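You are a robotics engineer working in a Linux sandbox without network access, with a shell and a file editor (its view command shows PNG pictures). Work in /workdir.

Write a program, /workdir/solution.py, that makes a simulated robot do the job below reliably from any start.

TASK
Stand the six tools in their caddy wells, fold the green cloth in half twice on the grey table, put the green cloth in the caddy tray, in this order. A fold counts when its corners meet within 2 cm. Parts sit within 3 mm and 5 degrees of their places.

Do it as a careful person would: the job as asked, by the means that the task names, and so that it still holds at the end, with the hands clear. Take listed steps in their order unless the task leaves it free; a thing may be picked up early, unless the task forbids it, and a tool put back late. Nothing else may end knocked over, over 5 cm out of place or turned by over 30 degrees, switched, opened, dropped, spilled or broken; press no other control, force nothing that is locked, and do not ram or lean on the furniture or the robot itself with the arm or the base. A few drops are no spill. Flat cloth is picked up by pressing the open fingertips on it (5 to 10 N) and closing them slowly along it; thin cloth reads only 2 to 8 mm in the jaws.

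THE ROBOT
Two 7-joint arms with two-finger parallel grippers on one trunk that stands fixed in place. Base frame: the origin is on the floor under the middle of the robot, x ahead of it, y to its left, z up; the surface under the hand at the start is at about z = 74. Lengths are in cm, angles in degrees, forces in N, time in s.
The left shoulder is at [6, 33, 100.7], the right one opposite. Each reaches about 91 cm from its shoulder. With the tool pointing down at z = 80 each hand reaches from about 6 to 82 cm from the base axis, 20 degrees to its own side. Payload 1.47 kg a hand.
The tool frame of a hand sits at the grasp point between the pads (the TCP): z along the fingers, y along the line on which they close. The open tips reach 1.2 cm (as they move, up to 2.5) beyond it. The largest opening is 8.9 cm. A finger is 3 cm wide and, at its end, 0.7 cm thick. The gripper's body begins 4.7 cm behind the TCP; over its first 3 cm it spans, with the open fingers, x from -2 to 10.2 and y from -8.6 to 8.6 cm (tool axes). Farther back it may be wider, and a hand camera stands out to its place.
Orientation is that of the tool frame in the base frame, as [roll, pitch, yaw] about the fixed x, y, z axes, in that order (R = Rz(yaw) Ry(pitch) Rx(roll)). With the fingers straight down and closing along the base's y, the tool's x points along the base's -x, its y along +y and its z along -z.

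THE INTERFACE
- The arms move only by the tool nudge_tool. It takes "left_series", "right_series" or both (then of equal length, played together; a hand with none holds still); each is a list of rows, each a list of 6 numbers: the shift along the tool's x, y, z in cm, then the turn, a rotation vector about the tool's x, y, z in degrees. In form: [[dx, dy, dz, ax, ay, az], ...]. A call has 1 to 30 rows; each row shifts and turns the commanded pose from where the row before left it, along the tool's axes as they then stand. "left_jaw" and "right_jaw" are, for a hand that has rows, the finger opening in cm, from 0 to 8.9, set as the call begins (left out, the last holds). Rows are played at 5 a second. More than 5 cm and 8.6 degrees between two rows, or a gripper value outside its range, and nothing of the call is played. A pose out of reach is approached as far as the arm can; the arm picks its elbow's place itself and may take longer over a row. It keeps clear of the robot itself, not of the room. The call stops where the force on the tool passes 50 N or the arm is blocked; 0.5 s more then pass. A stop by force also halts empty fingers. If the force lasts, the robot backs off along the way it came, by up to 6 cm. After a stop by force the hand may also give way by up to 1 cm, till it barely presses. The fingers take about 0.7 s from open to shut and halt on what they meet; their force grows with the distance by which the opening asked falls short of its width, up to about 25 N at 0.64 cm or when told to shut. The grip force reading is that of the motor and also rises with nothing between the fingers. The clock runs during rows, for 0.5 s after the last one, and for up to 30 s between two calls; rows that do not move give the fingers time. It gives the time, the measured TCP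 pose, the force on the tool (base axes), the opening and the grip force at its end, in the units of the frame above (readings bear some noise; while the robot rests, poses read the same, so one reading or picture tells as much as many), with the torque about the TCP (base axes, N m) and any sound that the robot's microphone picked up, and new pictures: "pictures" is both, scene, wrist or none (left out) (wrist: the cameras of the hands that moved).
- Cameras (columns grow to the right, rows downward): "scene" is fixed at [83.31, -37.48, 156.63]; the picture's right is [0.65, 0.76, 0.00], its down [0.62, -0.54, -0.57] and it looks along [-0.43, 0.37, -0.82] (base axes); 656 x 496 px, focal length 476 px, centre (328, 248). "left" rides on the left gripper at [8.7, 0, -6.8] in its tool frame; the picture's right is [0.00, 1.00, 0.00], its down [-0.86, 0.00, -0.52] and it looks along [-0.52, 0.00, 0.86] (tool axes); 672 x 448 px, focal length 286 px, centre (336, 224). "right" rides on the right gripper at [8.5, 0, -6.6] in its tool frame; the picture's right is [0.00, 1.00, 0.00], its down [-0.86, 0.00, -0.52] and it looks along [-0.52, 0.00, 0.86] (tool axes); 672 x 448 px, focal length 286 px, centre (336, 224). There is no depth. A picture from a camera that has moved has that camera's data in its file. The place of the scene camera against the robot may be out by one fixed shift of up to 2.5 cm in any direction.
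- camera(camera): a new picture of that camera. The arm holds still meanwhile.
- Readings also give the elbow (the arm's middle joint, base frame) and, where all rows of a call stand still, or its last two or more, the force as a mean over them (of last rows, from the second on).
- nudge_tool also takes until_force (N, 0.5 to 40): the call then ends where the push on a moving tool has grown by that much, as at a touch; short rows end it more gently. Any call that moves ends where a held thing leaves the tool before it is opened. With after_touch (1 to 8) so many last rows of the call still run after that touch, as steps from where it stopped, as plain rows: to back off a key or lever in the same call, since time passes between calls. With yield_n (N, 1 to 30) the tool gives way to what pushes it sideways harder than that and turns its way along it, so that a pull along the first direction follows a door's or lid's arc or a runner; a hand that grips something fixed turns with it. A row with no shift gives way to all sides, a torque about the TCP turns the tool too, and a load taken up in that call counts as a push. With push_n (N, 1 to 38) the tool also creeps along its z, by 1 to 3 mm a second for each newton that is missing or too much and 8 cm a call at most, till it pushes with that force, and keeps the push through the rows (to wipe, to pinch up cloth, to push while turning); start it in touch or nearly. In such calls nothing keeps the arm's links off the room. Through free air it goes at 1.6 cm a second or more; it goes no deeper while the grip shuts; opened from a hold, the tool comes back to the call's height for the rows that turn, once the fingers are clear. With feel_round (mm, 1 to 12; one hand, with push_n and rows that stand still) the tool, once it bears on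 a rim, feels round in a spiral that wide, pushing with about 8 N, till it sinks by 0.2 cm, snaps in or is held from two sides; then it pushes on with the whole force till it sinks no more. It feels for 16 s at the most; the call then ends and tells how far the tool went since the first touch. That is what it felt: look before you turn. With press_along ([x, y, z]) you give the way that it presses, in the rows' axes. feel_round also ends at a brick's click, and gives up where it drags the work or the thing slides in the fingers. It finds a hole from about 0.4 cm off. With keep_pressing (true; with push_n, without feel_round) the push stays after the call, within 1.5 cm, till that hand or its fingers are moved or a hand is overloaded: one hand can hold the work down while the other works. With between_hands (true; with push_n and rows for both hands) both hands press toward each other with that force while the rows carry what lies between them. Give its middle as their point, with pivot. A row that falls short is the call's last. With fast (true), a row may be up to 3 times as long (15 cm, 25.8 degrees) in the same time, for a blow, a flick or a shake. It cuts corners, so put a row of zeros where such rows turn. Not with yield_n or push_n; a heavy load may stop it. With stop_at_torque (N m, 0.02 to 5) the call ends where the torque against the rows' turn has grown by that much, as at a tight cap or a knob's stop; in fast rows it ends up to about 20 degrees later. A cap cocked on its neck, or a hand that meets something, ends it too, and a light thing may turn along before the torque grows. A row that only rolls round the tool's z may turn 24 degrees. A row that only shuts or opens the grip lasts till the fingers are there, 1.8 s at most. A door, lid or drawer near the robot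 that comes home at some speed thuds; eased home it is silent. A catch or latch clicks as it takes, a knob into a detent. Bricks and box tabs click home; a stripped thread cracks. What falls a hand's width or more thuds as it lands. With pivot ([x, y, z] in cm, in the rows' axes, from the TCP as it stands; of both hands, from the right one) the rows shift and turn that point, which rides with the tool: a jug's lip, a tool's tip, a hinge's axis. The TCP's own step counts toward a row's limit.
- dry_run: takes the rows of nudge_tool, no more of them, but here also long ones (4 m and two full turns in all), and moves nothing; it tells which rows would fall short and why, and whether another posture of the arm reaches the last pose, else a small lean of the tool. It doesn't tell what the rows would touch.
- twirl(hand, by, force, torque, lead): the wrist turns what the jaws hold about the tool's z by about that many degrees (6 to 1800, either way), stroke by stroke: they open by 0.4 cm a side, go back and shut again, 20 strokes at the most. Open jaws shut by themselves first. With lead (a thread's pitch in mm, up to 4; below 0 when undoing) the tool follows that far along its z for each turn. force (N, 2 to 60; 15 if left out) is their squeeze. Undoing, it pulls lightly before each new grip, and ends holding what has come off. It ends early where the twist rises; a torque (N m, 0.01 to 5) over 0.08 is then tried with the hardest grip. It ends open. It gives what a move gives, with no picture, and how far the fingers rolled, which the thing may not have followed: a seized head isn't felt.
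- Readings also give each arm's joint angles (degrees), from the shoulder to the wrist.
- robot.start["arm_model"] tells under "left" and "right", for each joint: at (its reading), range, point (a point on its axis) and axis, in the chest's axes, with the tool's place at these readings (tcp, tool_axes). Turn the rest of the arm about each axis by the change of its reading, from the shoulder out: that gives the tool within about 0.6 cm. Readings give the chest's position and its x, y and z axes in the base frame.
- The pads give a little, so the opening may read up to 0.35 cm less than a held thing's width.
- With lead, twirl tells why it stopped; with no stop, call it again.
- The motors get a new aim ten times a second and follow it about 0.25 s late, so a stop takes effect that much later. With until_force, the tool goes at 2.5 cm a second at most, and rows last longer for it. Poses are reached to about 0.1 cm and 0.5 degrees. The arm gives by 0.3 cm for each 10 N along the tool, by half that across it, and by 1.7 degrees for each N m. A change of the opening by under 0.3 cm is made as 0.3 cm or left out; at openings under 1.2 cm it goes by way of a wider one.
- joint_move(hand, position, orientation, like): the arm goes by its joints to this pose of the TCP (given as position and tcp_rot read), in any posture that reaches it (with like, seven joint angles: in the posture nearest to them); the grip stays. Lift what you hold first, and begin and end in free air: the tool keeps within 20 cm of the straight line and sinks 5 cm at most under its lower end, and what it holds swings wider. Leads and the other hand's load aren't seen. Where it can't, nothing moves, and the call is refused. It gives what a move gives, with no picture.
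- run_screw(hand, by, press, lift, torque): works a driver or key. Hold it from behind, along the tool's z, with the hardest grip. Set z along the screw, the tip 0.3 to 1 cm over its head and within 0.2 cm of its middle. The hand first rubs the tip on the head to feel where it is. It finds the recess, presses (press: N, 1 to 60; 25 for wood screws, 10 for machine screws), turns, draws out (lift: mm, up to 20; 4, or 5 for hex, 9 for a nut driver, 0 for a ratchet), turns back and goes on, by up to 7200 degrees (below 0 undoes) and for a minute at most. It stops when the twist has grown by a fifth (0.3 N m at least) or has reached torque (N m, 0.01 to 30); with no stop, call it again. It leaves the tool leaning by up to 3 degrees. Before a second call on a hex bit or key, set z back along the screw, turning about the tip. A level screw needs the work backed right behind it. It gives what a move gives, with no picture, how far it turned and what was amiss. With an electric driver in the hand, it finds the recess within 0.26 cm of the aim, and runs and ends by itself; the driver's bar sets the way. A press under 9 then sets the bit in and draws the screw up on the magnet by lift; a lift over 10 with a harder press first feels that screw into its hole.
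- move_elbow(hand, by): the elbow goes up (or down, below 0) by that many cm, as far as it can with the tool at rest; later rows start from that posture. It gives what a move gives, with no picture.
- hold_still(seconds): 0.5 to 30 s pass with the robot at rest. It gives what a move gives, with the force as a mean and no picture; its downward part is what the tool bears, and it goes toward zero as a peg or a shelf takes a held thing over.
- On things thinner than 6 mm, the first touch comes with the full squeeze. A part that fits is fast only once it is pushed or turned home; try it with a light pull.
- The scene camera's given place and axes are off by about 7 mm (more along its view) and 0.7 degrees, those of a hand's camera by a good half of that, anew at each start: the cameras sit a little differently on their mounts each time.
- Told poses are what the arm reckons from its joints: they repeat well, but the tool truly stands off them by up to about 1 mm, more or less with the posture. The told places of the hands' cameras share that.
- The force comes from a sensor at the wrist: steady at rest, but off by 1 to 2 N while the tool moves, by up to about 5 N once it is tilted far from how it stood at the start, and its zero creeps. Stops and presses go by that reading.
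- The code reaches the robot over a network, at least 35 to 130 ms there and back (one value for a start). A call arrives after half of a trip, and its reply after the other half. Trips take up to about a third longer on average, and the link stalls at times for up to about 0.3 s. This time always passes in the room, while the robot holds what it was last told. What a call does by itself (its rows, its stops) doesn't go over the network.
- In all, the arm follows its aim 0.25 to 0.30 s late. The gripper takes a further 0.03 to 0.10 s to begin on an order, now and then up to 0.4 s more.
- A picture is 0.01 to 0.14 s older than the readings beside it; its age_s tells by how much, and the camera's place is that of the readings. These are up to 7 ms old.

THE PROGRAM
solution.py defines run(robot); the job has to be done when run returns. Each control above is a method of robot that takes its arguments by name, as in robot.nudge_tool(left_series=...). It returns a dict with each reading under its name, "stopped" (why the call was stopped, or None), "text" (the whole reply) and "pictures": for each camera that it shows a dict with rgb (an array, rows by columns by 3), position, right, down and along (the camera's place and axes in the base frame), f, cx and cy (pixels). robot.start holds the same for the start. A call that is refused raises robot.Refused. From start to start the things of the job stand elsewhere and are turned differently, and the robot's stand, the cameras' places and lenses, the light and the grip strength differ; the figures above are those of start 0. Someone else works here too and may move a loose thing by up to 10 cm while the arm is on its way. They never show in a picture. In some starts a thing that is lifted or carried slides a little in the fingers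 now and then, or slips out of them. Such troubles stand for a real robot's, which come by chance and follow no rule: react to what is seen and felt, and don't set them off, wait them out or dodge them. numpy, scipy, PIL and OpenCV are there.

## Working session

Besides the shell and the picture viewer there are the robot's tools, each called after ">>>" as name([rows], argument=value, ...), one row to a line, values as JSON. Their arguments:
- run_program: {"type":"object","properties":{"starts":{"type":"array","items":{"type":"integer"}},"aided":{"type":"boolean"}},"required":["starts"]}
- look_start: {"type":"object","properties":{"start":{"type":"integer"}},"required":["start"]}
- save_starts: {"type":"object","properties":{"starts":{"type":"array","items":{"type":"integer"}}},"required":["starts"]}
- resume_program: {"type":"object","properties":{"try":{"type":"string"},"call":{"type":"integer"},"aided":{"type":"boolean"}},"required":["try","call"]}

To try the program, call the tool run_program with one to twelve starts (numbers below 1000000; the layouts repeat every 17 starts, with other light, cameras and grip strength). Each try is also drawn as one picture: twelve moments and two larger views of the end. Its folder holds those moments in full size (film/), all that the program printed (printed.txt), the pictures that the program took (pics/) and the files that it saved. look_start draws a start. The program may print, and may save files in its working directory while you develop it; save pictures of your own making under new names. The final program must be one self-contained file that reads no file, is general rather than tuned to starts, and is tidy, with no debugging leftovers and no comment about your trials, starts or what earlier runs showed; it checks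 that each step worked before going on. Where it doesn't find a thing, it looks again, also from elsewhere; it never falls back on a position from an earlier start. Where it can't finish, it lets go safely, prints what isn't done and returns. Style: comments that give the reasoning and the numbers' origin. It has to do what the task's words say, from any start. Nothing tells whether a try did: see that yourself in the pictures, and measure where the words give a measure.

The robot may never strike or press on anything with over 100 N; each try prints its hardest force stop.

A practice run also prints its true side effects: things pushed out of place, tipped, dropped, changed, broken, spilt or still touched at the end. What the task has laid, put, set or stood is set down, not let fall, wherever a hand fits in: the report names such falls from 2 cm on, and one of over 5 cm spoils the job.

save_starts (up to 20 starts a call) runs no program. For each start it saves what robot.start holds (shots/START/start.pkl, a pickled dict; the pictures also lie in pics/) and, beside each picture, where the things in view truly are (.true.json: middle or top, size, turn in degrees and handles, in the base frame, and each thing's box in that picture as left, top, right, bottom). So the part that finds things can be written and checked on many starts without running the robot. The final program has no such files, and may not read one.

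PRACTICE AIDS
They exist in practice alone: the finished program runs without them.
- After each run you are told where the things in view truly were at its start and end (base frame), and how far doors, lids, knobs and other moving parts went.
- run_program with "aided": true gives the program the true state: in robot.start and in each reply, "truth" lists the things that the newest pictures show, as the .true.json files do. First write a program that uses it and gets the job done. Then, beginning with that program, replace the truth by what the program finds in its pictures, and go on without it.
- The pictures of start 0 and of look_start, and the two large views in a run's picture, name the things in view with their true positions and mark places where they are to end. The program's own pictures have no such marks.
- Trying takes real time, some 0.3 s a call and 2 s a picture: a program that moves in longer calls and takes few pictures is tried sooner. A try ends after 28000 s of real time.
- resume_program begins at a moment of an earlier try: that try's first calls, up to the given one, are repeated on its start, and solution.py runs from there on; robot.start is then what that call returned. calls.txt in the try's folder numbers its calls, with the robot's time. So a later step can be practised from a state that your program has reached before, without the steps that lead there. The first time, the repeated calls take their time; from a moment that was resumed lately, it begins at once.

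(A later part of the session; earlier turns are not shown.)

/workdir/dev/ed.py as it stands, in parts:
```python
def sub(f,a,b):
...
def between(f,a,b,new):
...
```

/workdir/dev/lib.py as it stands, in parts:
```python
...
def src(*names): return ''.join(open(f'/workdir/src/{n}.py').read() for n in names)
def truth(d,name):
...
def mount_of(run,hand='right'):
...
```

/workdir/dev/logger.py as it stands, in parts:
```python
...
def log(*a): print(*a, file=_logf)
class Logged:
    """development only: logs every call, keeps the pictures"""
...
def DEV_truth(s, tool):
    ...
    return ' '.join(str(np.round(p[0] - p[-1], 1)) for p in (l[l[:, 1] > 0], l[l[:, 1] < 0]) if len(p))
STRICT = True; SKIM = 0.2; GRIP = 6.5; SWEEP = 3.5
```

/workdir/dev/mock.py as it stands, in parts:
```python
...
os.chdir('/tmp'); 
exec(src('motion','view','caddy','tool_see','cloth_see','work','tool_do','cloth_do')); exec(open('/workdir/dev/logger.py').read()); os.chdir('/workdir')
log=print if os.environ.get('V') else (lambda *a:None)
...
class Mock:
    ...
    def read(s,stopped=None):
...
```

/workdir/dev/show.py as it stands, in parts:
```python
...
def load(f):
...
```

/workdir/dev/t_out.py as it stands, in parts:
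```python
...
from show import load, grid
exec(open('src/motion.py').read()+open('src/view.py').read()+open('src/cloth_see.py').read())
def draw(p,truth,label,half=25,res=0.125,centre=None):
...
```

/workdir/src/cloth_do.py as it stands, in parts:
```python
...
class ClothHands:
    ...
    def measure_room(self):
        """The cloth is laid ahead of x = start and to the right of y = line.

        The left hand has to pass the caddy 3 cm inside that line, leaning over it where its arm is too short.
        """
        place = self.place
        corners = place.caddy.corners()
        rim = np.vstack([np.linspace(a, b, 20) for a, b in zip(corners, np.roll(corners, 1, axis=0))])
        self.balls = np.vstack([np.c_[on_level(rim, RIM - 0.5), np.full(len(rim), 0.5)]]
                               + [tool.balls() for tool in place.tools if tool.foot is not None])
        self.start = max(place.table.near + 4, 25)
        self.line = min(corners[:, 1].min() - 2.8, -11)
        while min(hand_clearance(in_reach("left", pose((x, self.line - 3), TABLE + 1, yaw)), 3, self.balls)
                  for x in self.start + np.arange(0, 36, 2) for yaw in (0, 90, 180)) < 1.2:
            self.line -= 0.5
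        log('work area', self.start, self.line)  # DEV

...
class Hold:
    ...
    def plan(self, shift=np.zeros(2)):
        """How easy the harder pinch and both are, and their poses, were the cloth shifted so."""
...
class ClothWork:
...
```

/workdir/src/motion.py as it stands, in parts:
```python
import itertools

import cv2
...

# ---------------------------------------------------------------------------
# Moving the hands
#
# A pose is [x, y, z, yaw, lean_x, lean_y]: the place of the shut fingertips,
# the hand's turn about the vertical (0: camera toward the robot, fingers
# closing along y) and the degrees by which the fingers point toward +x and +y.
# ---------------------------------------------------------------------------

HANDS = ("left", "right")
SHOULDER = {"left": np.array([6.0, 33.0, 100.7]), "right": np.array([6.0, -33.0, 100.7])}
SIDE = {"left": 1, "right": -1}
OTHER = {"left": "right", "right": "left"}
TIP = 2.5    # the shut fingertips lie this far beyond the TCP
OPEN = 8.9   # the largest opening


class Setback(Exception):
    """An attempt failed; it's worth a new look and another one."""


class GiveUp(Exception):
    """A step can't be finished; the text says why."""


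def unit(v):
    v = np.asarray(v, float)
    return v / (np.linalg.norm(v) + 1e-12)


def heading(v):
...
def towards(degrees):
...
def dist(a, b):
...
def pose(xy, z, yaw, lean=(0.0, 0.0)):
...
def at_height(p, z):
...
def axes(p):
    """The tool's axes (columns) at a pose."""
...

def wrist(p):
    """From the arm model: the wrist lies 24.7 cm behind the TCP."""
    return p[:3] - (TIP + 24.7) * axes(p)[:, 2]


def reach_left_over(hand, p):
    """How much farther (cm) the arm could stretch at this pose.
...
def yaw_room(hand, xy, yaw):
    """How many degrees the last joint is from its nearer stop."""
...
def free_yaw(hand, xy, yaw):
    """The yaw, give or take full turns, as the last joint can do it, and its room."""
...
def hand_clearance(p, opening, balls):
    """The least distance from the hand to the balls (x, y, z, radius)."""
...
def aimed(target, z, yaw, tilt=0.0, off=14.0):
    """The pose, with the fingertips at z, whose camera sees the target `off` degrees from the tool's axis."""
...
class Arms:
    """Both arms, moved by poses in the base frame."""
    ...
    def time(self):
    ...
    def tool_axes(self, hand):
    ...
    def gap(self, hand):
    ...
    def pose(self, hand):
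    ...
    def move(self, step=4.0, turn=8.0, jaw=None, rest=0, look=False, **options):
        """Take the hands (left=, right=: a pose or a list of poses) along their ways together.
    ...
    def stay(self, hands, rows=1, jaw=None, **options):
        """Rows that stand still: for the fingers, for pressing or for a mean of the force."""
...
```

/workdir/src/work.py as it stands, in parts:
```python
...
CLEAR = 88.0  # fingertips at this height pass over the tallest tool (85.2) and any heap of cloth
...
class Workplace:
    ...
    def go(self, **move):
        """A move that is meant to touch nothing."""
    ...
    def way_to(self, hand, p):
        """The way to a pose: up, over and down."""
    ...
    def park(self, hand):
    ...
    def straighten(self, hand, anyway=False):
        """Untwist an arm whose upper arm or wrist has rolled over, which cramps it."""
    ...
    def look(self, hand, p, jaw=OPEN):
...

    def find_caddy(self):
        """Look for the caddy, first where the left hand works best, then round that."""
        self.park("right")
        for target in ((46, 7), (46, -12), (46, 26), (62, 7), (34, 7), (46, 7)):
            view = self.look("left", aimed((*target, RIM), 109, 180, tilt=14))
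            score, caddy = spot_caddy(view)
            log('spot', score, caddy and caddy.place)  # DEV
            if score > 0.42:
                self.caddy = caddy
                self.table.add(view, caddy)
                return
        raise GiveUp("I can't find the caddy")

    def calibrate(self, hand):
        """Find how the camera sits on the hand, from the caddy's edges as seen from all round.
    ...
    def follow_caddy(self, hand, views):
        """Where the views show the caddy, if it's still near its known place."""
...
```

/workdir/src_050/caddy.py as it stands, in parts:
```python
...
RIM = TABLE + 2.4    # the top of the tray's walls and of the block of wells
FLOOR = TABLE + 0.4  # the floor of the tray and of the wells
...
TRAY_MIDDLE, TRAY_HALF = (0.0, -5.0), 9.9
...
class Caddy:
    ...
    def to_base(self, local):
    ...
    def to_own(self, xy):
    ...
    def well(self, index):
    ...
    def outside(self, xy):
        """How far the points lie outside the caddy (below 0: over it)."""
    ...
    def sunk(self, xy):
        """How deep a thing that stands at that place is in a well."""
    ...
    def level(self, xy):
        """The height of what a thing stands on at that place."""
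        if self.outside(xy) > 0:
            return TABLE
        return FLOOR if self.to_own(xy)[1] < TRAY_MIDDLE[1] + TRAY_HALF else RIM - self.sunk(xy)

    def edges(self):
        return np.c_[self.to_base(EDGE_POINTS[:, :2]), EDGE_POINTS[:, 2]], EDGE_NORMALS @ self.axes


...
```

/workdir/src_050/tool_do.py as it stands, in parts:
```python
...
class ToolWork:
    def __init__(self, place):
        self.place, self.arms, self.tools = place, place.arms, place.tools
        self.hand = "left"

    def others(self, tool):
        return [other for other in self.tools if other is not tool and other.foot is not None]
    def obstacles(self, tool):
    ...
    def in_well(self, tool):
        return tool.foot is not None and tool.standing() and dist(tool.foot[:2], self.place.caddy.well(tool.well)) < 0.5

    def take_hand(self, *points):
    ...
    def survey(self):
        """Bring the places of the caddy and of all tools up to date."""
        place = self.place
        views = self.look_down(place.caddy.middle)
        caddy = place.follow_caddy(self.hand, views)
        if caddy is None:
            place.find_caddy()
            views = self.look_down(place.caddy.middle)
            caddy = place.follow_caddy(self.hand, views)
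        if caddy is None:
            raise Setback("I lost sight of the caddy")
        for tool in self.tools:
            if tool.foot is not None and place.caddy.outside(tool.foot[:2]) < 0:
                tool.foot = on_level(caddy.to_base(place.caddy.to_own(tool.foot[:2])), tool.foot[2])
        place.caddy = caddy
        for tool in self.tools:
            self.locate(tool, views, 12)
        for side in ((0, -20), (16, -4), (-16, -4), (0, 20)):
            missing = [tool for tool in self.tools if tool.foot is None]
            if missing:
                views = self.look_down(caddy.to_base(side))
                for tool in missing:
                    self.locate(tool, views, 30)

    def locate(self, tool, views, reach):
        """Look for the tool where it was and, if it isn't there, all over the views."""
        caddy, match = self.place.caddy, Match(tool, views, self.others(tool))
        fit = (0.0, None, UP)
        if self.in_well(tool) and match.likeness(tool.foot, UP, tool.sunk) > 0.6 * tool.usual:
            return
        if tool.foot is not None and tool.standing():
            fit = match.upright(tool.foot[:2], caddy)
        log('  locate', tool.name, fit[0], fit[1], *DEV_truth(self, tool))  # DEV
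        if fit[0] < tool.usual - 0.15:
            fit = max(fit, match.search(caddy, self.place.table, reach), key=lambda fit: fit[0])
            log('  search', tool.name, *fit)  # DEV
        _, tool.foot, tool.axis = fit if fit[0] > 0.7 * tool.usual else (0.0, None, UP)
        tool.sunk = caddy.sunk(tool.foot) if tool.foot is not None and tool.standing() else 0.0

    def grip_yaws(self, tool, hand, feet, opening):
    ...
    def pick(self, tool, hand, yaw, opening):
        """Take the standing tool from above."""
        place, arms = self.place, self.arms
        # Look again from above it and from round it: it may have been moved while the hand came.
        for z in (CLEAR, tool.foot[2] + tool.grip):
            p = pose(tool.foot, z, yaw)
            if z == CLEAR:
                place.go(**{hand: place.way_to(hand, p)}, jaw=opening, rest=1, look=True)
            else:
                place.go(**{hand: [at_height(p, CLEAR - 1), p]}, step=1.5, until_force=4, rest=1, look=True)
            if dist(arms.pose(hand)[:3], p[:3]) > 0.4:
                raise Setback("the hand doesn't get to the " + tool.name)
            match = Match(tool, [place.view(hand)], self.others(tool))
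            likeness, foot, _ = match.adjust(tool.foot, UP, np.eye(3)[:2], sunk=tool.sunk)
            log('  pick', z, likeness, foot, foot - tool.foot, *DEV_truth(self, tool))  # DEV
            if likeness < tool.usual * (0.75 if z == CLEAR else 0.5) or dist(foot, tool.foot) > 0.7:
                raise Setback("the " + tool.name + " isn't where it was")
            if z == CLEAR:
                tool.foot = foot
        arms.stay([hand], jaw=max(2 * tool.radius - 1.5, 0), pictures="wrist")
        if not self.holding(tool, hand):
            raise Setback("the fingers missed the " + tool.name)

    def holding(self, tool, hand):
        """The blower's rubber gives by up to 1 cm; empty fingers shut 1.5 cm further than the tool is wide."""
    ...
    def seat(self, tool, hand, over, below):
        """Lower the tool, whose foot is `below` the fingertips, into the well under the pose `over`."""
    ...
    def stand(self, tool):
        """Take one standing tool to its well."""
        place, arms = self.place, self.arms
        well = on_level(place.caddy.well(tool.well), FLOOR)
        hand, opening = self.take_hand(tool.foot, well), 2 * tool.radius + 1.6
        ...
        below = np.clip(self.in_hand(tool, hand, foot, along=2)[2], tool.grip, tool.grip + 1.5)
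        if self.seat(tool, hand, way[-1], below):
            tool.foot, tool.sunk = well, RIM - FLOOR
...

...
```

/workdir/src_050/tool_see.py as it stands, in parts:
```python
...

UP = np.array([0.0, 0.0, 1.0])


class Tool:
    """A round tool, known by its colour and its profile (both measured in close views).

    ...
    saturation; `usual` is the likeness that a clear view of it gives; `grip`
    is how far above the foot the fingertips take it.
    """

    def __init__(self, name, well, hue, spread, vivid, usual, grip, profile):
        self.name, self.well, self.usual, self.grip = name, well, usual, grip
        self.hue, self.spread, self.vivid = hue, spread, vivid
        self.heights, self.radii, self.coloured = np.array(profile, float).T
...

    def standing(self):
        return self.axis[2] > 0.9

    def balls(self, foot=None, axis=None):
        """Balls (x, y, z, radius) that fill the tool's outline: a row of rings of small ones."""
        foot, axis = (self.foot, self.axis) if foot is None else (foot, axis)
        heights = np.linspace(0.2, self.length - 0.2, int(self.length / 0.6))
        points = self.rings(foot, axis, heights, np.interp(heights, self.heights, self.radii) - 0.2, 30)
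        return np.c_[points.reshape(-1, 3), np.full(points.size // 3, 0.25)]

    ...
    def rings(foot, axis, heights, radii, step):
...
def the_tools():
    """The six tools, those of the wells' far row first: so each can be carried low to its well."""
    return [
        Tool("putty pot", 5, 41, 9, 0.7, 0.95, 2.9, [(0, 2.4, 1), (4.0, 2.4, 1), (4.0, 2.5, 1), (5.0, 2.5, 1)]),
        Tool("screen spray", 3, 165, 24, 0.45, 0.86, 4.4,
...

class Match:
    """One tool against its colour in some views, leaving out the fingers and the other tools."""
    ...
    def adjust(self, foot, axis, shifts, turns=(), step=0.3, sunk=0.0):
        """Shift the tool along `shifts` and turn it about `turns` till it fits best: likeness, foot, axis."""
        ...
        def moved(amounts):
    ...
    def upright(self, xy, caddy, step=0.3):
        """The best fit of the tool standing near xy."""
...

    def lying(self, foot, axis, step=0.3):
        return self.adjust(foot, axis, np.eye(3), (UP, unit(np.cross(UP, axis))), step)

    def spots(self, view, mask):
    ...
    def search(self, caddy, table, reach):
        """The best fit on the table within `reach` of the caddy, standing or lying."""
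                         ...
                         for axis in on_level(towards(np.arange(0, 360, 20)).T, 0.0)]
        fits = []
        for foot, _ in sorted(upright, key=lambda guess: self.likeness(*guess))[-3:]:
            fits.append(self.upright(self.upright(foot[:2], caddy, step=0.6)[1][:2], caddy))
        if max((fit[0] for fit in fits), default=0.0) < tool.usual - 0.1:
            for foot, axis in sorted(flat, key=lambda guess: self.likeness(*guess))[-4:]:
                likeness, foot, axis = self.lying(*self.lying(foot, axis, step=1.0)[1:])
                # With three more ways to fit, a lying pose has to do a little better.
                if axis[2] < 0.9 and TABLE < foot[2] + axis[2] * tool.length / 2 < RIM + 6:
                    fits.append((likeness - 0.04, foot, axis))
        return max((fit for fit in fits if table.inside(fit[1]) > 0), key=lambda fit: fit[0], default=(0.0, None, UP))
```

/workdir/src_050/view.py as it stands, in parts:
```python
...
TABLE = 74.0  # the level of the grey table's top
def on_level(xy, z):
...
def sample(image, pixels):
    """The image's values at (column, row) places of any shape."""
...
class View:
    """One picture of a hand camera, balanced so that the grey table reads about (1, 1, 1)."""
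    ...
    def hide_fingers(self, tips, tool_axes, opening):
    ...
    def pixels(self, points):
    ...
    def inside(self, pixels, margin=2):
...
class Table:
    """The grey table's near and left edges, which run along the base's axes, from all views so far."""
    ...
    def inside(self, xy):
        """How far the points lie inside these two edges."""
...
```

View /workdir/viz/a.png

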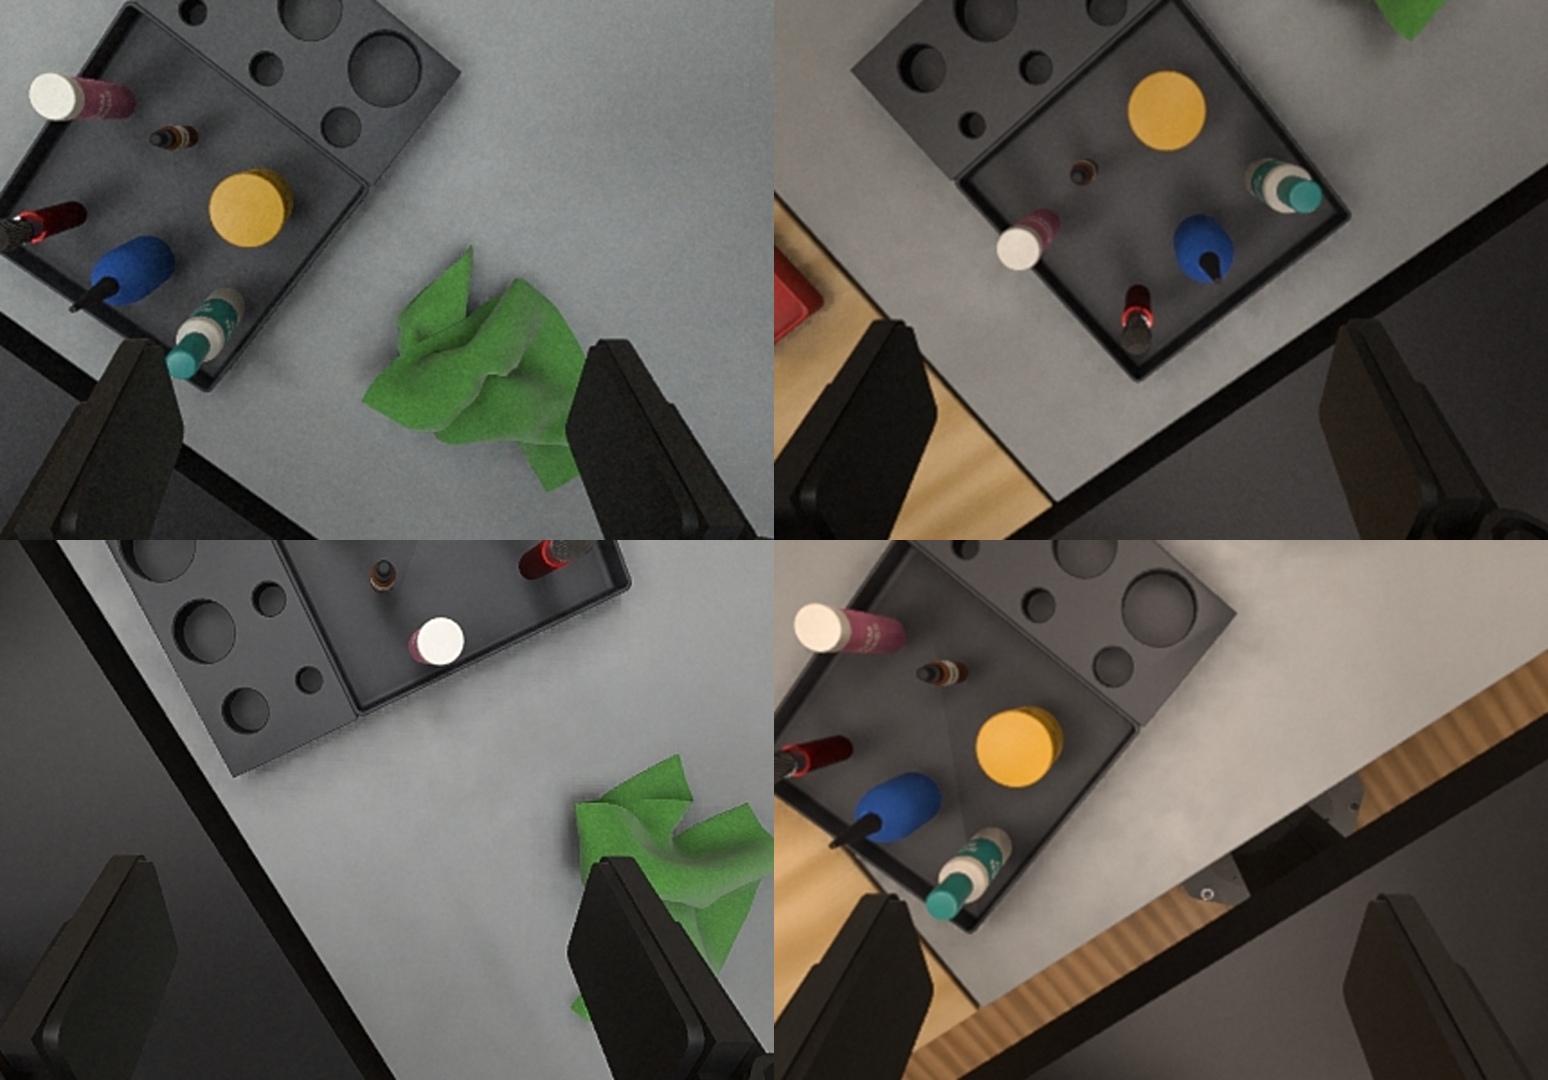

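```bash
cd /workdir && cat > /tmp/e2.py <<'EOF'
import sys; sys.path.insert(0,'/workdir/dev')
from ed import *
# ---- caddy
sub('src/caddy.py','''    def edges(self):
        return np.c_''','''    def rim(self):
        """Balls (x, y, z, radius) along the top of the outer wall."""
        corners = self.corners()
        rim = np.vstack([np.linspace(a, b, 30) for a, b in zip(corners, np.roll(corners, 1, axis=0))])
        return np.c_[on_level(rim, RIM - 0.5), np.full(len(rim), 0.5)]

    def ground(self, xy):
        """Points on what lies round that place, as balls, but for the patch that the fingers come down on."""
        spots = xy[:2] + np.array(list(itertools.product(np.arange(-18, 19, 1.5), repeat=2)))
        points = np.c_[spots, [self.level(spot) for spot in spots], np.zeros(len(spots))]
        return np.vstack([self.rim(), points[(np.linalg.norm(spots - xy[:2], axis=1) > 5.5) | (points[:, 2] > FLOOR)]])

    def edges(self):
        return np.c_''')
sub('src/cloth_do.py','''        corners = place.caddy.corners()
        rim = np.vstack([np.linspace(a, b, 20) for a, b in zip(corners, np.roll(corners, 1, axis=0))])
        self.balls = np.vstack([np.c_[on_level(rim, RIM - 0.5), np.full(len(rim), 0.5)]]
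                               + [tool.balls() for tool in place.tools if tool.foot is not None])
        self.start = max(place.table.near + 4, 25)
        self.line = min(corners[:, 1].min() - 2.8, -11)
''','''        self.balls = np.vstack([place.caddy.rim()] + [tool.balls() for tool in place.tools if tool.foot is not None])
        self.start = max(place.table.near + 4, 25)
        self.line = min(place.caddy.corners()[:, 1].min() - 2.8, -11)
''')
# ---- work
W='src/work.py'
sub(W,'''            if score > 0.42:
                self.caddy = caddy
''','''            if score > 0.42:
                self.set_caddy(caddy)
''')
sub(W,'''    def find_caddy(self):
''','''    def get_ready(self):
        """Find the caddy and calibrate both hand cameras on it."""
        for _ in range(4):
            try:
                self.find_caddy()
                self.calibrate("right")
                self.calibrate("left")
                return
            except Setback:
                for hand in HANDS:
                    self.straighten(hand, anyway=True)
        raise GiveUp("the hands don't get to where they can see the caddy")

    def set_caddy(self, caddy):
        """Note the caddy's new place; the tools in it have gone along."""
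        for tool in self.tools:
            if tool.foot is not None and self.caddy.outside(tool.foot[:2]) < 0:
                tool.foot = on_level(caddy.to_base(self.caddy.to_own(tool.foot[:2])), tool.foot[2])
        self.caddy = caddy

    def check_caddy(self):
        """Look with the left hand whether the caddy has been moved."""
        view = self.look("left", aimed(on_level(self.caddy.middle, RIM), 102, self.arms.pose("left")[3], tilt=10))
        caddy = self.follow_caddy("left", [view])
        if caddy is None:
            self.find_caddy()
            raise Setback("the caddy isn't where it was")
        self.set_caddy(caddy)

    def find_caddy(self):
''')
# ---- tool_see
S='src/tool_see.py'
sub(S,'''    is how far above the foot the fingertips take it.
    """

    def __init__(self, name, well, hue, spread, vivid, usual, grip, profile):
        self.name, self.well, self.usual, self.grip = name, well, usual, grip
''','''    is how far above the foot the fingertips take it; `top` is 1 if its top is
    light and -1 if it's dark.
    """

    def __init__(self, name, well, hue, spread, vivid, usual, grip, top, profile):
        self.name, self.well, self.usual, self.grip, self.top = name, well, usual, grip, top
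''')
sub(S,'return self.axis[2] > 0.9\n','return self.axis[2] > UPRIGHT\n')
sub(S,'UP = np.array([0.0, 0.0, 1.0])\n','UP = np.array([0.0, 0.0, 1.0])\nUPRIGHT = np.cos(np.radians(12))  # a tool that seems to lean by less stands on its foot\n')
between(S,'''        Tool("putty pot"''','''class Match''','''        Tool("putty pot", 5, 41, 9, 0.7, 0.95, 2.9, 1, [(0, 2.4, 1), (4.0, 2.4, 1), (4.0, 2.5, 1), (5.0, 2.5, 1)]),
        Tool("screen spray", 3, 165, 24, 0.45, 0.86, 4.4, 0,
             [(0, 1.5, 0), (2.8, 1.5, 1), (6.2, 1.5, 0), (7.0, 1.5, 0), (7.6, 0.92, 1), (10.2, 0.92, 1)]),
        Tool("air blower", 4, 219, 15, 0.62, 0.93, 4.1, -1,
             [(0, 1.7, 1), (0.7, 2.0, 1), (4.6, 2.0, 1), (5.9, 1.6, 1), (6.8, 0.65, 0), (10.8, 0.22, 0)]),
        Tool("lens fluid bottle", 0, 21, 11, 0.55, 0.7, 2.7, -1,
             [(0, 0.75, 1), (2.3, 0.8, 0), (3.6, 0.8, 1), (3.9, 0.8, 1), (4.3, 0.56, 0), (4.9, 0.56, 0),
              (6.1, 0.35, 0)]),
        Tool("red lens brush", 1, 2, 7, 0.56, 0.85, 3.4, -1,
             [(0, 0.92, 1), (5.5, 1.0, 1), (5.6, 0.82, 1), (6.2, 0.82, 0), (8.2, 1.0, 0), (8.9, 0.7, 0)]),
        Tool("swab tube", 2, 344, 11, 0.38, 0.8, 4.6, 1, [(0, 1.28, 1), (7.2, 1.28, 0), (8.2, 1.3, 0)])]


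''')
sub(S,'''    def lying(self, foot, axis, step=0.3):
        return self.adjust(foot, axis, np.eye(3), (UP, unit(np.cross(UP, axis))), step)
''','''    def tilted(self, foot, axis):
        """The best fit of the tool near that pose, free to lean or lie any way."""
        for step in (1.0, 0.3):
            side = unit(np.cross(UP, axis + (0.01, 0, 0)))
            likeness, foot, axis = self.adjust(foot, axis, np.eye(3), (side, np.cross(side, axis)), step)
        return likeness, foot, axis

    def right_way_round(self, fit):
        """The fit of a lying tool or its reverse: its colour looks nearly alike both ways, its top doesn't."""
        def merit(fit):
            likeness, foot, axis = fit
            top = foot + np.outer(tool.length - np.array([0.3, 0.6, 0.9]), axis)
            return likeness + 0.3 * tool.top * np.mean([sample(view.shade, view.pixels(top)) for view in self.views])

        tool, (_, foot, axis) = self.tool, fit
        pieces = np.flatnonzero(tool.coloured[:-1])
        reverse = self.tilted(foot + (tool.heights[pieces[0]] + tool.heights[pieces[-1] + 1]) * axis, -axis)
        log('  ends', merit(fit), fit, merit(reverse), reverse)  # DEV
        return (fit[0], *max(fit, reverse, key=merit)[1:])
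''')
between(S,'''        fits = []
        for foot, _ in sorted(upright''',None,'''        fits = []
        for foot, _ in sorted(upright, key=lambda guess: self.likeness(*guess))[-3:]:
            fits.append(self.upright(self.upright(foot[:2], caddy, step=0.6)[1][:2], caddy))
        best = max(fits, key=lambda fit: fit[0], default=NO_FIT)
        # What seems to stand on the block of wells is more likely to lean in the mouth of one.
        if fits and (best[0] < tool.usual - 0.1 or best[1][2] == RIM):
            for guess in sorted(flat, key=lambda guess: self.likeness(*guess))[-4:] + [best[1:]]:
                likeness, foot, axis = self.tilted(*guess)
                # With three more ways to fit, a tilted pose has to do a little better.
                if axis[2] < UPRIGHT and TABLE < foot[2] + axis[2] * tool.length / 2 < RIM + 6:
                    fits.append((likeness - 0.02, foot, axis))
        best = max((fit for fit in fits if table.inside(fit[1]) > 0), key=lambda fit: fit[0], default=NO_FIT)
        return self.right_way_round(best) if best[2][2] < 0.7 else best
''')
sub(S,'stands on its foot\n','stands on its foot\nNO_FIT = (0.0, None, UP)          # likeness, foot, axis\n')
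# ---- tool_do
T='src/tool_do.py'
sub(T,'''        self.hand = "left"

''','''        self.hand, self.carried = "left", None

''')
sub(T,'''        return tool.foot is not None and tool.standing() and dist(tool.foot[:2], self.place.caddy.well(tool.well)) < 0.5
''','''        return tool.sunk > 0 and dist(tool.foot[:2], self.place.caddy.well(tool.well)) < 0.5
''')
sub(T,'''        for tool in self.tools:
            if tool.foot is not None and place.caddy.outside(tool.foot[:2]) < 0:
                tool.foot = on_level(caddy.to_base(place.caddy.to_own(tool.foot[:2])), tool.foot[2])
        place.caddy = caddy
''','''        place.set_caddy(caddy)
''')
sub(T,'''        fit = (0.0, None, UP)
        if self.in_well''','''        fit = NO_FIT
        if self.in_well''')
sub(T,'''        if tool.foot is not None and tool.standing():
            fit = match''','''        if tool.foot is not None and tool.standing() and tool.foot[2] < RIM:
            fit = match''')
sub(T,'''        _, tool.foot, tool.axis = fit if fit[0] > 0.7 * tool.usual else (0.0, None, UP)
        tool.sunk = caddy.sunk(tool.foot) if tool.foot is not None and tool.standing() else 0.0
''','''        _, tool.foot, tool.axis = fit if fit[0] > 0.7 * tool.usual else NO_FIT
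        tool.sunk = caddy.sunk(tool.foot) if tool.foot is not None and tool.standing() and tool.foot[2] < RIM else 0.0
''')
sub(T,'''        arms.stay([hand], jaw=max(2 * tool.radius - 1.5, 0), pictures="wrist")
        if not self.holding(tool, hand):
            raise Setback("the fingers missed the " + tool.name)
''','''        self.grasp(tool, hand)

    def grasp(self, tool, hand):
        self.arms.stay([hand], jaw=max(2 * tool.radius - 1.5, 0), pictures="wrist")
        if not self.holding(tool, hand):
            raise Setback("the fingers missed the " + tool.name)
        self.carried = tool
''')
between(T,'''        if self.seat(tool, hand, way[-1], below):''',None,'''        if not self.seat(tool, hand, way[-1], below):
            # It sits askew in the fingers or the caddy has moved: it goes back to where it stood.
            place.go(**{hand: [at_height(p, p[2] + below - tool.grip) for p in way[::-1]]}, step=2)
            raise Setback("the " + tool.name + " doesn't go into its well")
        tool.foot, tool.sunk, self.carried = well, RIM - FLOOR, None
        self.let_go()

    def leaning_merit(self, hand, p, opening, balls):
        """How well the hand fits in at a leaning pose and on its way out, and how easy the pose is for the arm."""
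        room = min(hand_clearance(q, opening, balls) for q in (p, backed_off(p, 3), backed_off(p, 7)))
        outward = unit(p[:2] - SHOULDER[hand][:2])
        return (4 * min(room, 0.8) - 0.02 * np.linalg.norm(p[4:] - 30 * outward)
                - 0.1 * max(45 - yaw_room(hand, wrist(p), p[3]), 0) - max(2 - reach_left_over(hand, p), 0)
                - 0.3 * max(27 - dist(wrist(p), SHOULDER[hand]), 0))

    def plan_raising(self, tool, opening):
        """A hand, its grip on the tilted tool and the pose in which it stands the tool in the tray.

        The fingers close across the tilt. The hand can't lean by more than about 65 degrees
        near the table, so the turn is shared out between the two poses.
        """
        caddy, others = self.place.caddy, self.obstacles(tool)
        waist, top = tool.foot + tool.grip * tool.axis, unit(tool.axis[:2])
        tilt = np.degrees(np.arccos(tool.axis[2]))
        spots = caddy.to_base(TRAY_MIDDLE + np.array(list(itertools.product((-6, 0, 6), repeat=2))))
        spots = [(spot, np.vstack([others, caddy.ground(spot)])) for spot in spots
                 if np.all(np.linalg.norm(others[:, :2] - spot, axis=1) > tool.radius + 1)]
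        around, plans = np.vstack([others, caddy.ground(waist)]), []
        for hand, turn, rest in itertools.product(HANDS, (0, 180), (0, 25, 35, 45, 55, 65)):
            lean = tilt - rest
            if -10 < lean < 60:
                grip = pose(waist, waist[2], free_yaw(hand, waist, heading(top) + turn)[0], -lean * top)
                grip = backed_off(grip, -1)
                grip[2] = max(grip[2], caddy.level(grip[:2]) + 0.15 + 1.5 * np.sin(np.radians(abs(lean))))
                foot = (tool.foot - grip[:3]) @ axes(grip)
                merit = self.leaning_merit(hand, grip, opening, around)
                for (spot, balls), way in itertools.product(spots, towards(np.arange(0, 360, 30)).T):
                    end = pose(spot, FLOOR, free_yaw(hand, spot, heading(way) + turn)[0], rest * way)
                    end[:3] -= axes(end) @ foot
                    plans.append((2 * merit + self.leaning_merit(hand, end, opening, balls), hand, grip, end))
        if not plans:
            raise Setback("there's no way to stand the " + tool.name + " up")
        log('** raise', tool.name, tilt, *max(plans, key=lambda plan: plan[0]), *DEV_truth(self, tool))  # DEV
        return max(plans, key=lambda plan: plan[0])[1:]

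    def raise_up(self, tool):
        """Stand a tool that lies or leans back on its foot, in the tray."""
        place, arms, opening = self.place, self.arms, 2 * tool.radius + 1.4
        hand, grip, end = self.plan_raising(tool, opening)
        self.hand, high = hand, CLEAR + 5
        place.park(OTHER[hand])
        before, above = backed_off(grip, 6), at_height(backed_off(grip, 6), high)
        place.go(**{hand: place.way_to(hand, above)}, jaw=opening, rest=1, look=True)
        if Match(tool, [place.view(hand)], self.others(tool)).likeness(tool.foot, tool.axis) < 0.35:
            raise Setback("the " + tool.name + " isn't where it was")
        arms.move(**{hand: [before, grip]}, step=0.8, until_force=3)
        if dist(arms.pose(hand)[:3], grip[:3]) > 1:
            raise Setback("the hand doesn't get to the " + tool.name)
        self.grasp(tool, hand)
        lifted = backed_off(grip, 3 * tool.axis[2])
        place.go(**{hand: [lifted, at_height(lifted, high), at_height(end, high), at_height(end, end[2] + 3)]}, step=2)
        tool.foot, tool.axis = on_level(end[:2] - (axes(end) @ axes(grip).T @ (grip[:3] - tool.foot))[:2], FLOOR), UP
        self.let_go()

    def let_go(self):
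        """Set down what is still carried, open just enough to clear it and not its neighbours, and draw back."""
        arms, hand = self.arms, self.hand
        if self.carried and self.holding(self.carried, hand):
            arms.move(**{hand: at_height(arms.pose(hand), TABLE + 1)}, step=0.3, until_force=2.5)
        self.carried = None
        arms.stay([hand], jaw=min(arms.gap(hand) + 2, OPEN))
        back = backed_off(arms.pose(hand), 6 * (arms.pose(hand)[2] < CLEAR - 6))
        arms.move(**{hand: [back, at_height(back, max(back[2], CLEAR + 0.1 * np.linalg.norm(back[4:])))]}, step=2)

    def run(self):
        """Work till a survey shows every tool in its well."""
        tries = dict.fromkeys(self.tools, 0)
        for _ in range(20):
            try:
                self.survey()
                if all(self.in_well(tool) for tool in self.tools):
                    return
                to_do = [tool for tool in self.tools if tool.foot is not None and not self.in_well(tool)]
                if to_do:
                    # A fallen tool is easier to get at once the others are out of the tray.
                    tool = min(to_do, key=lambda tool: (tries[tool] // 3, not tool.standing()))
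                    tries[tool] += 1
                    log('==', tool.name)  # DEV
                    (self.stand if tool.standing() else self.raise_up)(tool)
            except Setback as setback:
                log('SETBACK', setback)  # DEV
                self.let_go()
                self.place.straighten(self.hand)
        raise GiveUp("out of its well: " + ", ".join(tool.name for tool in self.tools if not self.in_well(tool)))
''')
sub('src/motion.py','''def wrist(p):''','''def backed_off(p, by):
    """The pose, drawn back along the fingers."""
    return p - np.r_[by * axes(p)[:, 2], 0, 0, 0]


def wrist(p):''')
open('/workdir/src/main.py','w').write('''

# ---------------------------------------------------------------------------
# The job
# ---------------------------------------------------------------------------

JOB = ("stand the tools in their wells", "fold the cloth twice", "put the cloth in the tray")


def run(robot):
    robot = Logged(robot)  # DEV
    place, cloth = Workplace(robot), None
    try:
        place.get_ready()
        ToolWork(place).run()
        log('TOOLS DONE', place.arms.time())  # DEV
        cloth = ClothWork(place)
        cloth.run()
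        log('DONE', place.arms.time(), 'ROUGH' * cloth.rough)  # DEV
        print("The folds don't look true: the corners may lie over 2 cm apart." if cloth.rough else "Done.")
    except (GiveUp, Setback) as trouble:
        log('END', trouble)  # DEV
        done = 0 if cloth is None else 1 + (cloth.folds == 2)
        print(f"Not done: {'; '.join(JOB[done:])} ({trouble}).")
    for hand in HANDS:
        with contextlib.suppress(Setback):
            place.park(hand)
''')
sub('src/motion.py','import itertools\n','import contextlib\nimport itertools\n')
sub('dev/logger.py','STRICT = True; SKIM = 0.2; GRIP = 6.5; SWEEP = 3.5\n','')
EOF
python3 /tmp/e2.py && sed -n '/^    def search/,$p' src/tool_see.py
```

```text
    def search(self, caddy, table, reach):
        """The best fit on the table within `reach` of the caddy, standing or lying."""
        tool, upright, flat = self.tool, [], []
        marks = np.arange(0.5, tool.length, 1.0)
        marks = marks[tool.coloured[np.searchsorted(tool.heights, marks) - 1] > 0]
        for view, mask in zip(self.views, self.masks):
            places = view.on_plane(4 * np.indices(view.size // 4).transpose(2, 1, 0) + 1.5, TABLE)
            region = np.float32((table.inside(places) > 1) & (caddy.outside(places) < reach))
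            for pixel in self.spots(view, mask * cv2.resize(region, tuple(view.size))):
                level = caddy.level(view.on_plane(pixel, RIM))
                upright += [(on_level(view.on_plane(pixel, level + mark), level), UP) for mark in marks]
                middle = on_level(view.on_plane(pixel, level + tool.radius), level + tool.radius)
                flat += [(middle - np.median(marks) * axis, axis)
                         for axis in on_level(towards(np.arange(0, 360, 20)).T, 0.0)]
        fits = []
        for foot, _ in sorted(upright, key=lambda guess: self.likeness(*guess))[-3:]:
            fits.append(self.upright(self.upright(foot[:2], caddy, step=0.6)[1][:2], caddy))
        best = max(fits, key=lambda fit: fit[0], default=NO_FIT)
        # What seems to stand on the block of wells is more likely to lean in the mouth of one.
        if fits and (best[0] < tool.usual - 0.1 or best[1][2] == RIM):
            for guess in sorted(flat, key=lambda guess: self.likeness(*guess))[-4:] + [best[1:]]:
                likeness, foot, axis = self.tilted(*guess)
                # With three more ways to fit, a tilted pose has to do a little better.
                if axis[2] < UPRIGHT and TABLE < foot[2] + axis[2] * tool.length / 2 < RIM + 6:
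                    fits.append((likeness - 0.02, foot, axis))
        best = max((fit for fit in fits if table.inside(fit[1]) > 0), key=lambda fit: fit[0], default=NO_FIT)
        return self.right_way_round(best) if best[2][2] < 0.7 else best
```

```bash
cd /workdir && cat > /tmp/e3.py <<'EOF'
import sys; sys.path.insert(0,'/workdir/dev')
from ed import *
S='src/tool_see.py'; T='src/tool_do.py'
between(S,'        # What seems to stand on the block','        best = max((fit for fit in fits if table','''        on_block = bool(fits) and best[1][2] > RIM - 1  # more likely, it leans in the mouth of a well
        if on_block or fits and best[0] < tool.usual - 0.1:
            for guess in sorted(flat, key=lambda guess: self.likeness(*guess))[-4:] + [best[1:]]:
                likeness, foot, axis = self.tilted(*guess)
                # With three more ways to fit, a tilted pose has to do better; most so one that has nothing to lean on.
                if axis[2] < UPRIGHT and TABLE < foot[2] + axis[2] * tool.length / 2 < RIM + 6:
                    fits.append((likeness - (0.02 if on_block else 0.04 if axis[2] < 0.7 else 0.12), foot, axis))
''')
sub(S,'''    def balls(self, foot=None, axis=None):
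        """Balls (x, y, z, radius) that fill the tool's outline: a row of rings of small ones."""
        foot, axis = (self.foot, self.axis) if foot is None else (foot, axis)
        heights = np.linspace(0.2, self.length - 0.2, int(self.length / 0.6))
        points = self.rings(foot, axis, heights,''','''    def stands_low(self):
        """Whether it stands on the table or on the floor of the tray or of a well."""
        return self.foot is not None and self.standing() and self.foot[2] < RIM - 1

    def balls(self):
        """Balls (x, y, z, radius) that fill the tool's outline: a row of rings of small ones."""
        heights = np.linspace(0.2, self.length - 0.2, int(self.length / 0.6))
        points = self.rings(self.foot, self.axis, heights,''')
sub(T,'if tool.foot is not None and tool.standing() and tool.foot[2] < RIM:','if tool.stands_low():')
sub(T,'if tool.foot is not None and tool.standing() and tool.foot[2] < RIM else 0.0','if tool.stands_low() else 0.0')
EOF
python3 /tmp/e3.py; cat > dev/t_search.py <<'EOF'
"""run the search on recorded surveys"""
from lib import *
exec(src('motion','view','caddy','tool_see','cloth_see','work','tool_do'))
import os
np.set_printoptions(precision=2, suppress=True, linewidth=200); log=print if os.environ.get('V') else (lambda *a:None)
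def view_of(run,n):
    d=load(f'{run}/r{n:03d}.pkl'); h=list(d['pictures'])[0]
    a=Arms(type('R',(),{'start':d})); v=View(d['pictures'][h],mount_of(run,h)); v.hide_fingers(a.pose(h)[:3],a.tool_axes(h),a.gap(h)); return v,d
def surveys(run):
    calls=[]; L=open(run+'/log.txt').read().split('\n')
    for i,l in enumerate(L):
        if l.startswith('  #'): calls.append(int(l.split()[0][1:]))
        if l.startswith('calibrated'): near,left=map(float,l.split()[-2:])
        if l.startswith('follow') and L[i+1].startswith('  locate'):
            yield calls[-2:],Caddy(np.array(re.findall(r'\[([^\]]*)\]',l)[0].split(),float)),near,left
if __name__=='__main__':
  for run in sorted(glob.glob('runs/'+sys.argv[1])):
    for k,(ns,caddy,near,left) in enumerate(surveys(run)):
        if len(sys.argv)>2 and str(k) not in sys.argv[2].split(','): continue
        vd=[view_of(run,n) for n in ns]; views=[v for v,_ in vd]; table=Table(); table.near,table.left=near,left
        tools=the_tools(); out=[]; t0=time.time()
        for tool in tools:
            T=truth(vd[1][1],tool.name) or truth(vd[0][1],tool.name)
            l,foot,axis=Match(tool,views,[o for o in tools if o.foot is not None]).search(caddy,table,12)
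            if l>0.7*tool.usual: tool.foot,tool.axis=foot,axis; tool.sunk=caddy.sunk(foot) if tool.stands_low() else 0
            if T and foot is not None:
                e=foot+axis*tool.length/2-T['centre']; tilt=np.degrees(np.arccos(axis[2]))
                if np.linalg.norm(e)>0.6 or T['tilt']>3 or tilt>0 or l<tool.usual-.1: out.append('%s l%.2f e%s tilt %.0f/%s'%(tool.name[-6:],l-tool.usual,e,tilt,T['tilt']))
            else: out.append(tool.name+' none')
        print(run[5:],k,ns,'%.1fs'%(time.time()-t0),'; '.join(out))
EOF
(python3 dev/t_search.py '049_start10*' 0,3 & python3 dev/t_search.py '049_start11*' 0,5; wait; python3 dev/t_search.py 029_start2 1,2,4 & python3 dev/t_search.py '009_start[13]' ; wait) 2>&1 | cut -c1-260
```

```text
049_start111 0 [13, 14] 0.6s 
049_start111 5 [69, 70] 0.9s bottle l-0.11 e[-0.23 -0.17  0.05] tilt 0/0
049_start114 0 [13, 14] 0.6s 
049_start114 5 [69, 70] 1.1s  spray l-0.17 e[ 0.28 -1.37  2.  ] tilt 0/0
049_start115 0 [13, 14] 0.7s 
049_start115 5 [71, 72] 0.7s 
049_start116 0 [13, 14] 0.7s 
049_start116 5 [70, 71] 0.7s 
049_start118 0 [13, 14] 0.6s 
049_start118 5 [71, 72] 0.7s 
049_start102 0 [13, 14] 0.7s 
049_start102 3 [46, 47] 0.7s 
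049_start103 0 [13, 14] 0.6s 
049_start103 3 [47, 48] 0.7s 
049_start104 0 [13, 14] 0.7s 
049_start104 3 [48, 49] 0.7s 
049_start105 0 [13, 14] 0.7s 
049_start105 3 [47, 48] 0.7s 
049_start106 0 [13, 14] 0.7s 
049_start106 3 [48, 49] 0.7s 
049_start107 0 [13, 14] 0.6s 
049_start107 3 [47, 48] 0.7s 
049_start109 0 [13, 14] 0.6s 
049_start109 3 [48, 49] 0.7s 
Traceback (most recent call last):
  File "/workdir/dev/t_search.py", line 18, in <module>
    for k,(ns,caddy,near,left) in enumerate(surveys(run)):
                                  ~~~~~~~~~^^^^^^^^^^^^^^
  File "/workdir/dev/t_search.py", line 13, in surveys
    if l.startswith('calibrated'): near,left=map(float,l.split()[-2:])
                                   ^^^^^^^^^
ValueError: could not convert string to float: '-0.27]'
029_start2 1 [23, 24] 1.0s ty pot l-0.00 e[-0.02 -0.13  0.1 ] tilt 26/26
029_start2 2 [34, 35] 1.0s ty pot l-0.00 e[-0.04 -0.15  0.09] tilt 26/26
029_start2 4 [56, 57] 1.2s ty pot l-0.07 e[ 0.   -0.15 -1.2 ] tilt 0/25;  spray l-0.17 e[ 1.6  -0.15  2.  ] tilt 0/0
```

```bash
cd /workdir && cat > /tmp/e4.py <<'EOF'
import sys; sys.path.insert(0,'/workdir/dev')
from ed import *
S='src/tool_see.py'
between(S,'''        fits = []
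        for foot, _ in sorted(upright''','            for guess in sorted(flat','''        fits = [self.adjust(on_level(caddy.well(tool.well), FLOOR), UP, np.eye(3)[:2], step=0.1, sunk=RIM - FLOOR)]
        for foot, _ in sorted(upright, key=lambda guess: self.likeness(*guess))[-3:]:
            fits.append(self.upright(self.upright(foot[:2], caddy, step=0.6)[1][:2], caddy))
        best = max(fits, key=lambda fit: fit[0])
        on_block = caddy.on_block(best[1][:2])  # then it may well lean in the mouth of a well
        if on_block or best[0] < tool.usual - 0.1:
''')
sub('src/caddy.py','''        if self.outside(xy) > 0:
            return TABLE
        return FLOOR if self.to_own(xy)[1] < TRAY_MIDDLE[1] + TRAY_HALF else RIM - self.sunk(xy)
''','''        if self.on_block(xy):
            return RIM - self.sunk(xy)
        return TABLE if self.outside(xy) > 0 else FLOOR

    def on_block(self, xy):
        return self.outside(xy) < 0 and self.to_own(xy)[1] > TRAY_MIDDLE[1] + TRAY_HALF
''')
EOF
python3 /tmp/e4.py; (python3 dev/t_search.py '049_start10*' 2,6 & python3 dev/t_search.py '049_start11*' 4,6; wait; python3 dev/t_search.py 029_start2 ) 2>&1 | cut -c1-260
```

```text
049_start102 2 [35, 36] 1.4s 
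049_start103 2 [36, 37] 1.4s 
049_start104 2 [37, 38] 1.4s 
049_start105 2 [35, 36] 1.3s 
049_start106 2 [37, 38] 1.4s 
049_start107 2 [36, 37] 1.4s 
049_start109 2 [37, 38] 1.4s 
049_start111 4 [58, 59] 2.1s 
049_start114 4 [58, 59] 1.9s 
049_start115 4 [59, 60] 2.0s 
049_start116 4 [58, 59] 2.1s 
049_start118 4 [59, 60] 2.0s 
029_start2 0 [13, 14] 0.7s 
029_start2 1 [23, 24] 1.0s ty pot l-0.00 e[-0.02 -0.13  0.1 ] tilt 26/26
029_start2 2 [34, 35] 1.5s ty pot l-0.00 e[-0.04 -0.15  0.09] tilt 26/26
029_start2 3 [45, 46] 1.8s ty pot l-0.01 e[ 0.04 -0.11  0.21] tilt 25/25
029_start2 4 [56, 57] 2.0s ty pot l-0.02 e[-0.02 -0.15  0.16] tilt 25/25
029_start2 5 [67, 68] 2.3s ty pot l-0.02 e[-0.09 -0.13  0.14] tilt 25/25
```

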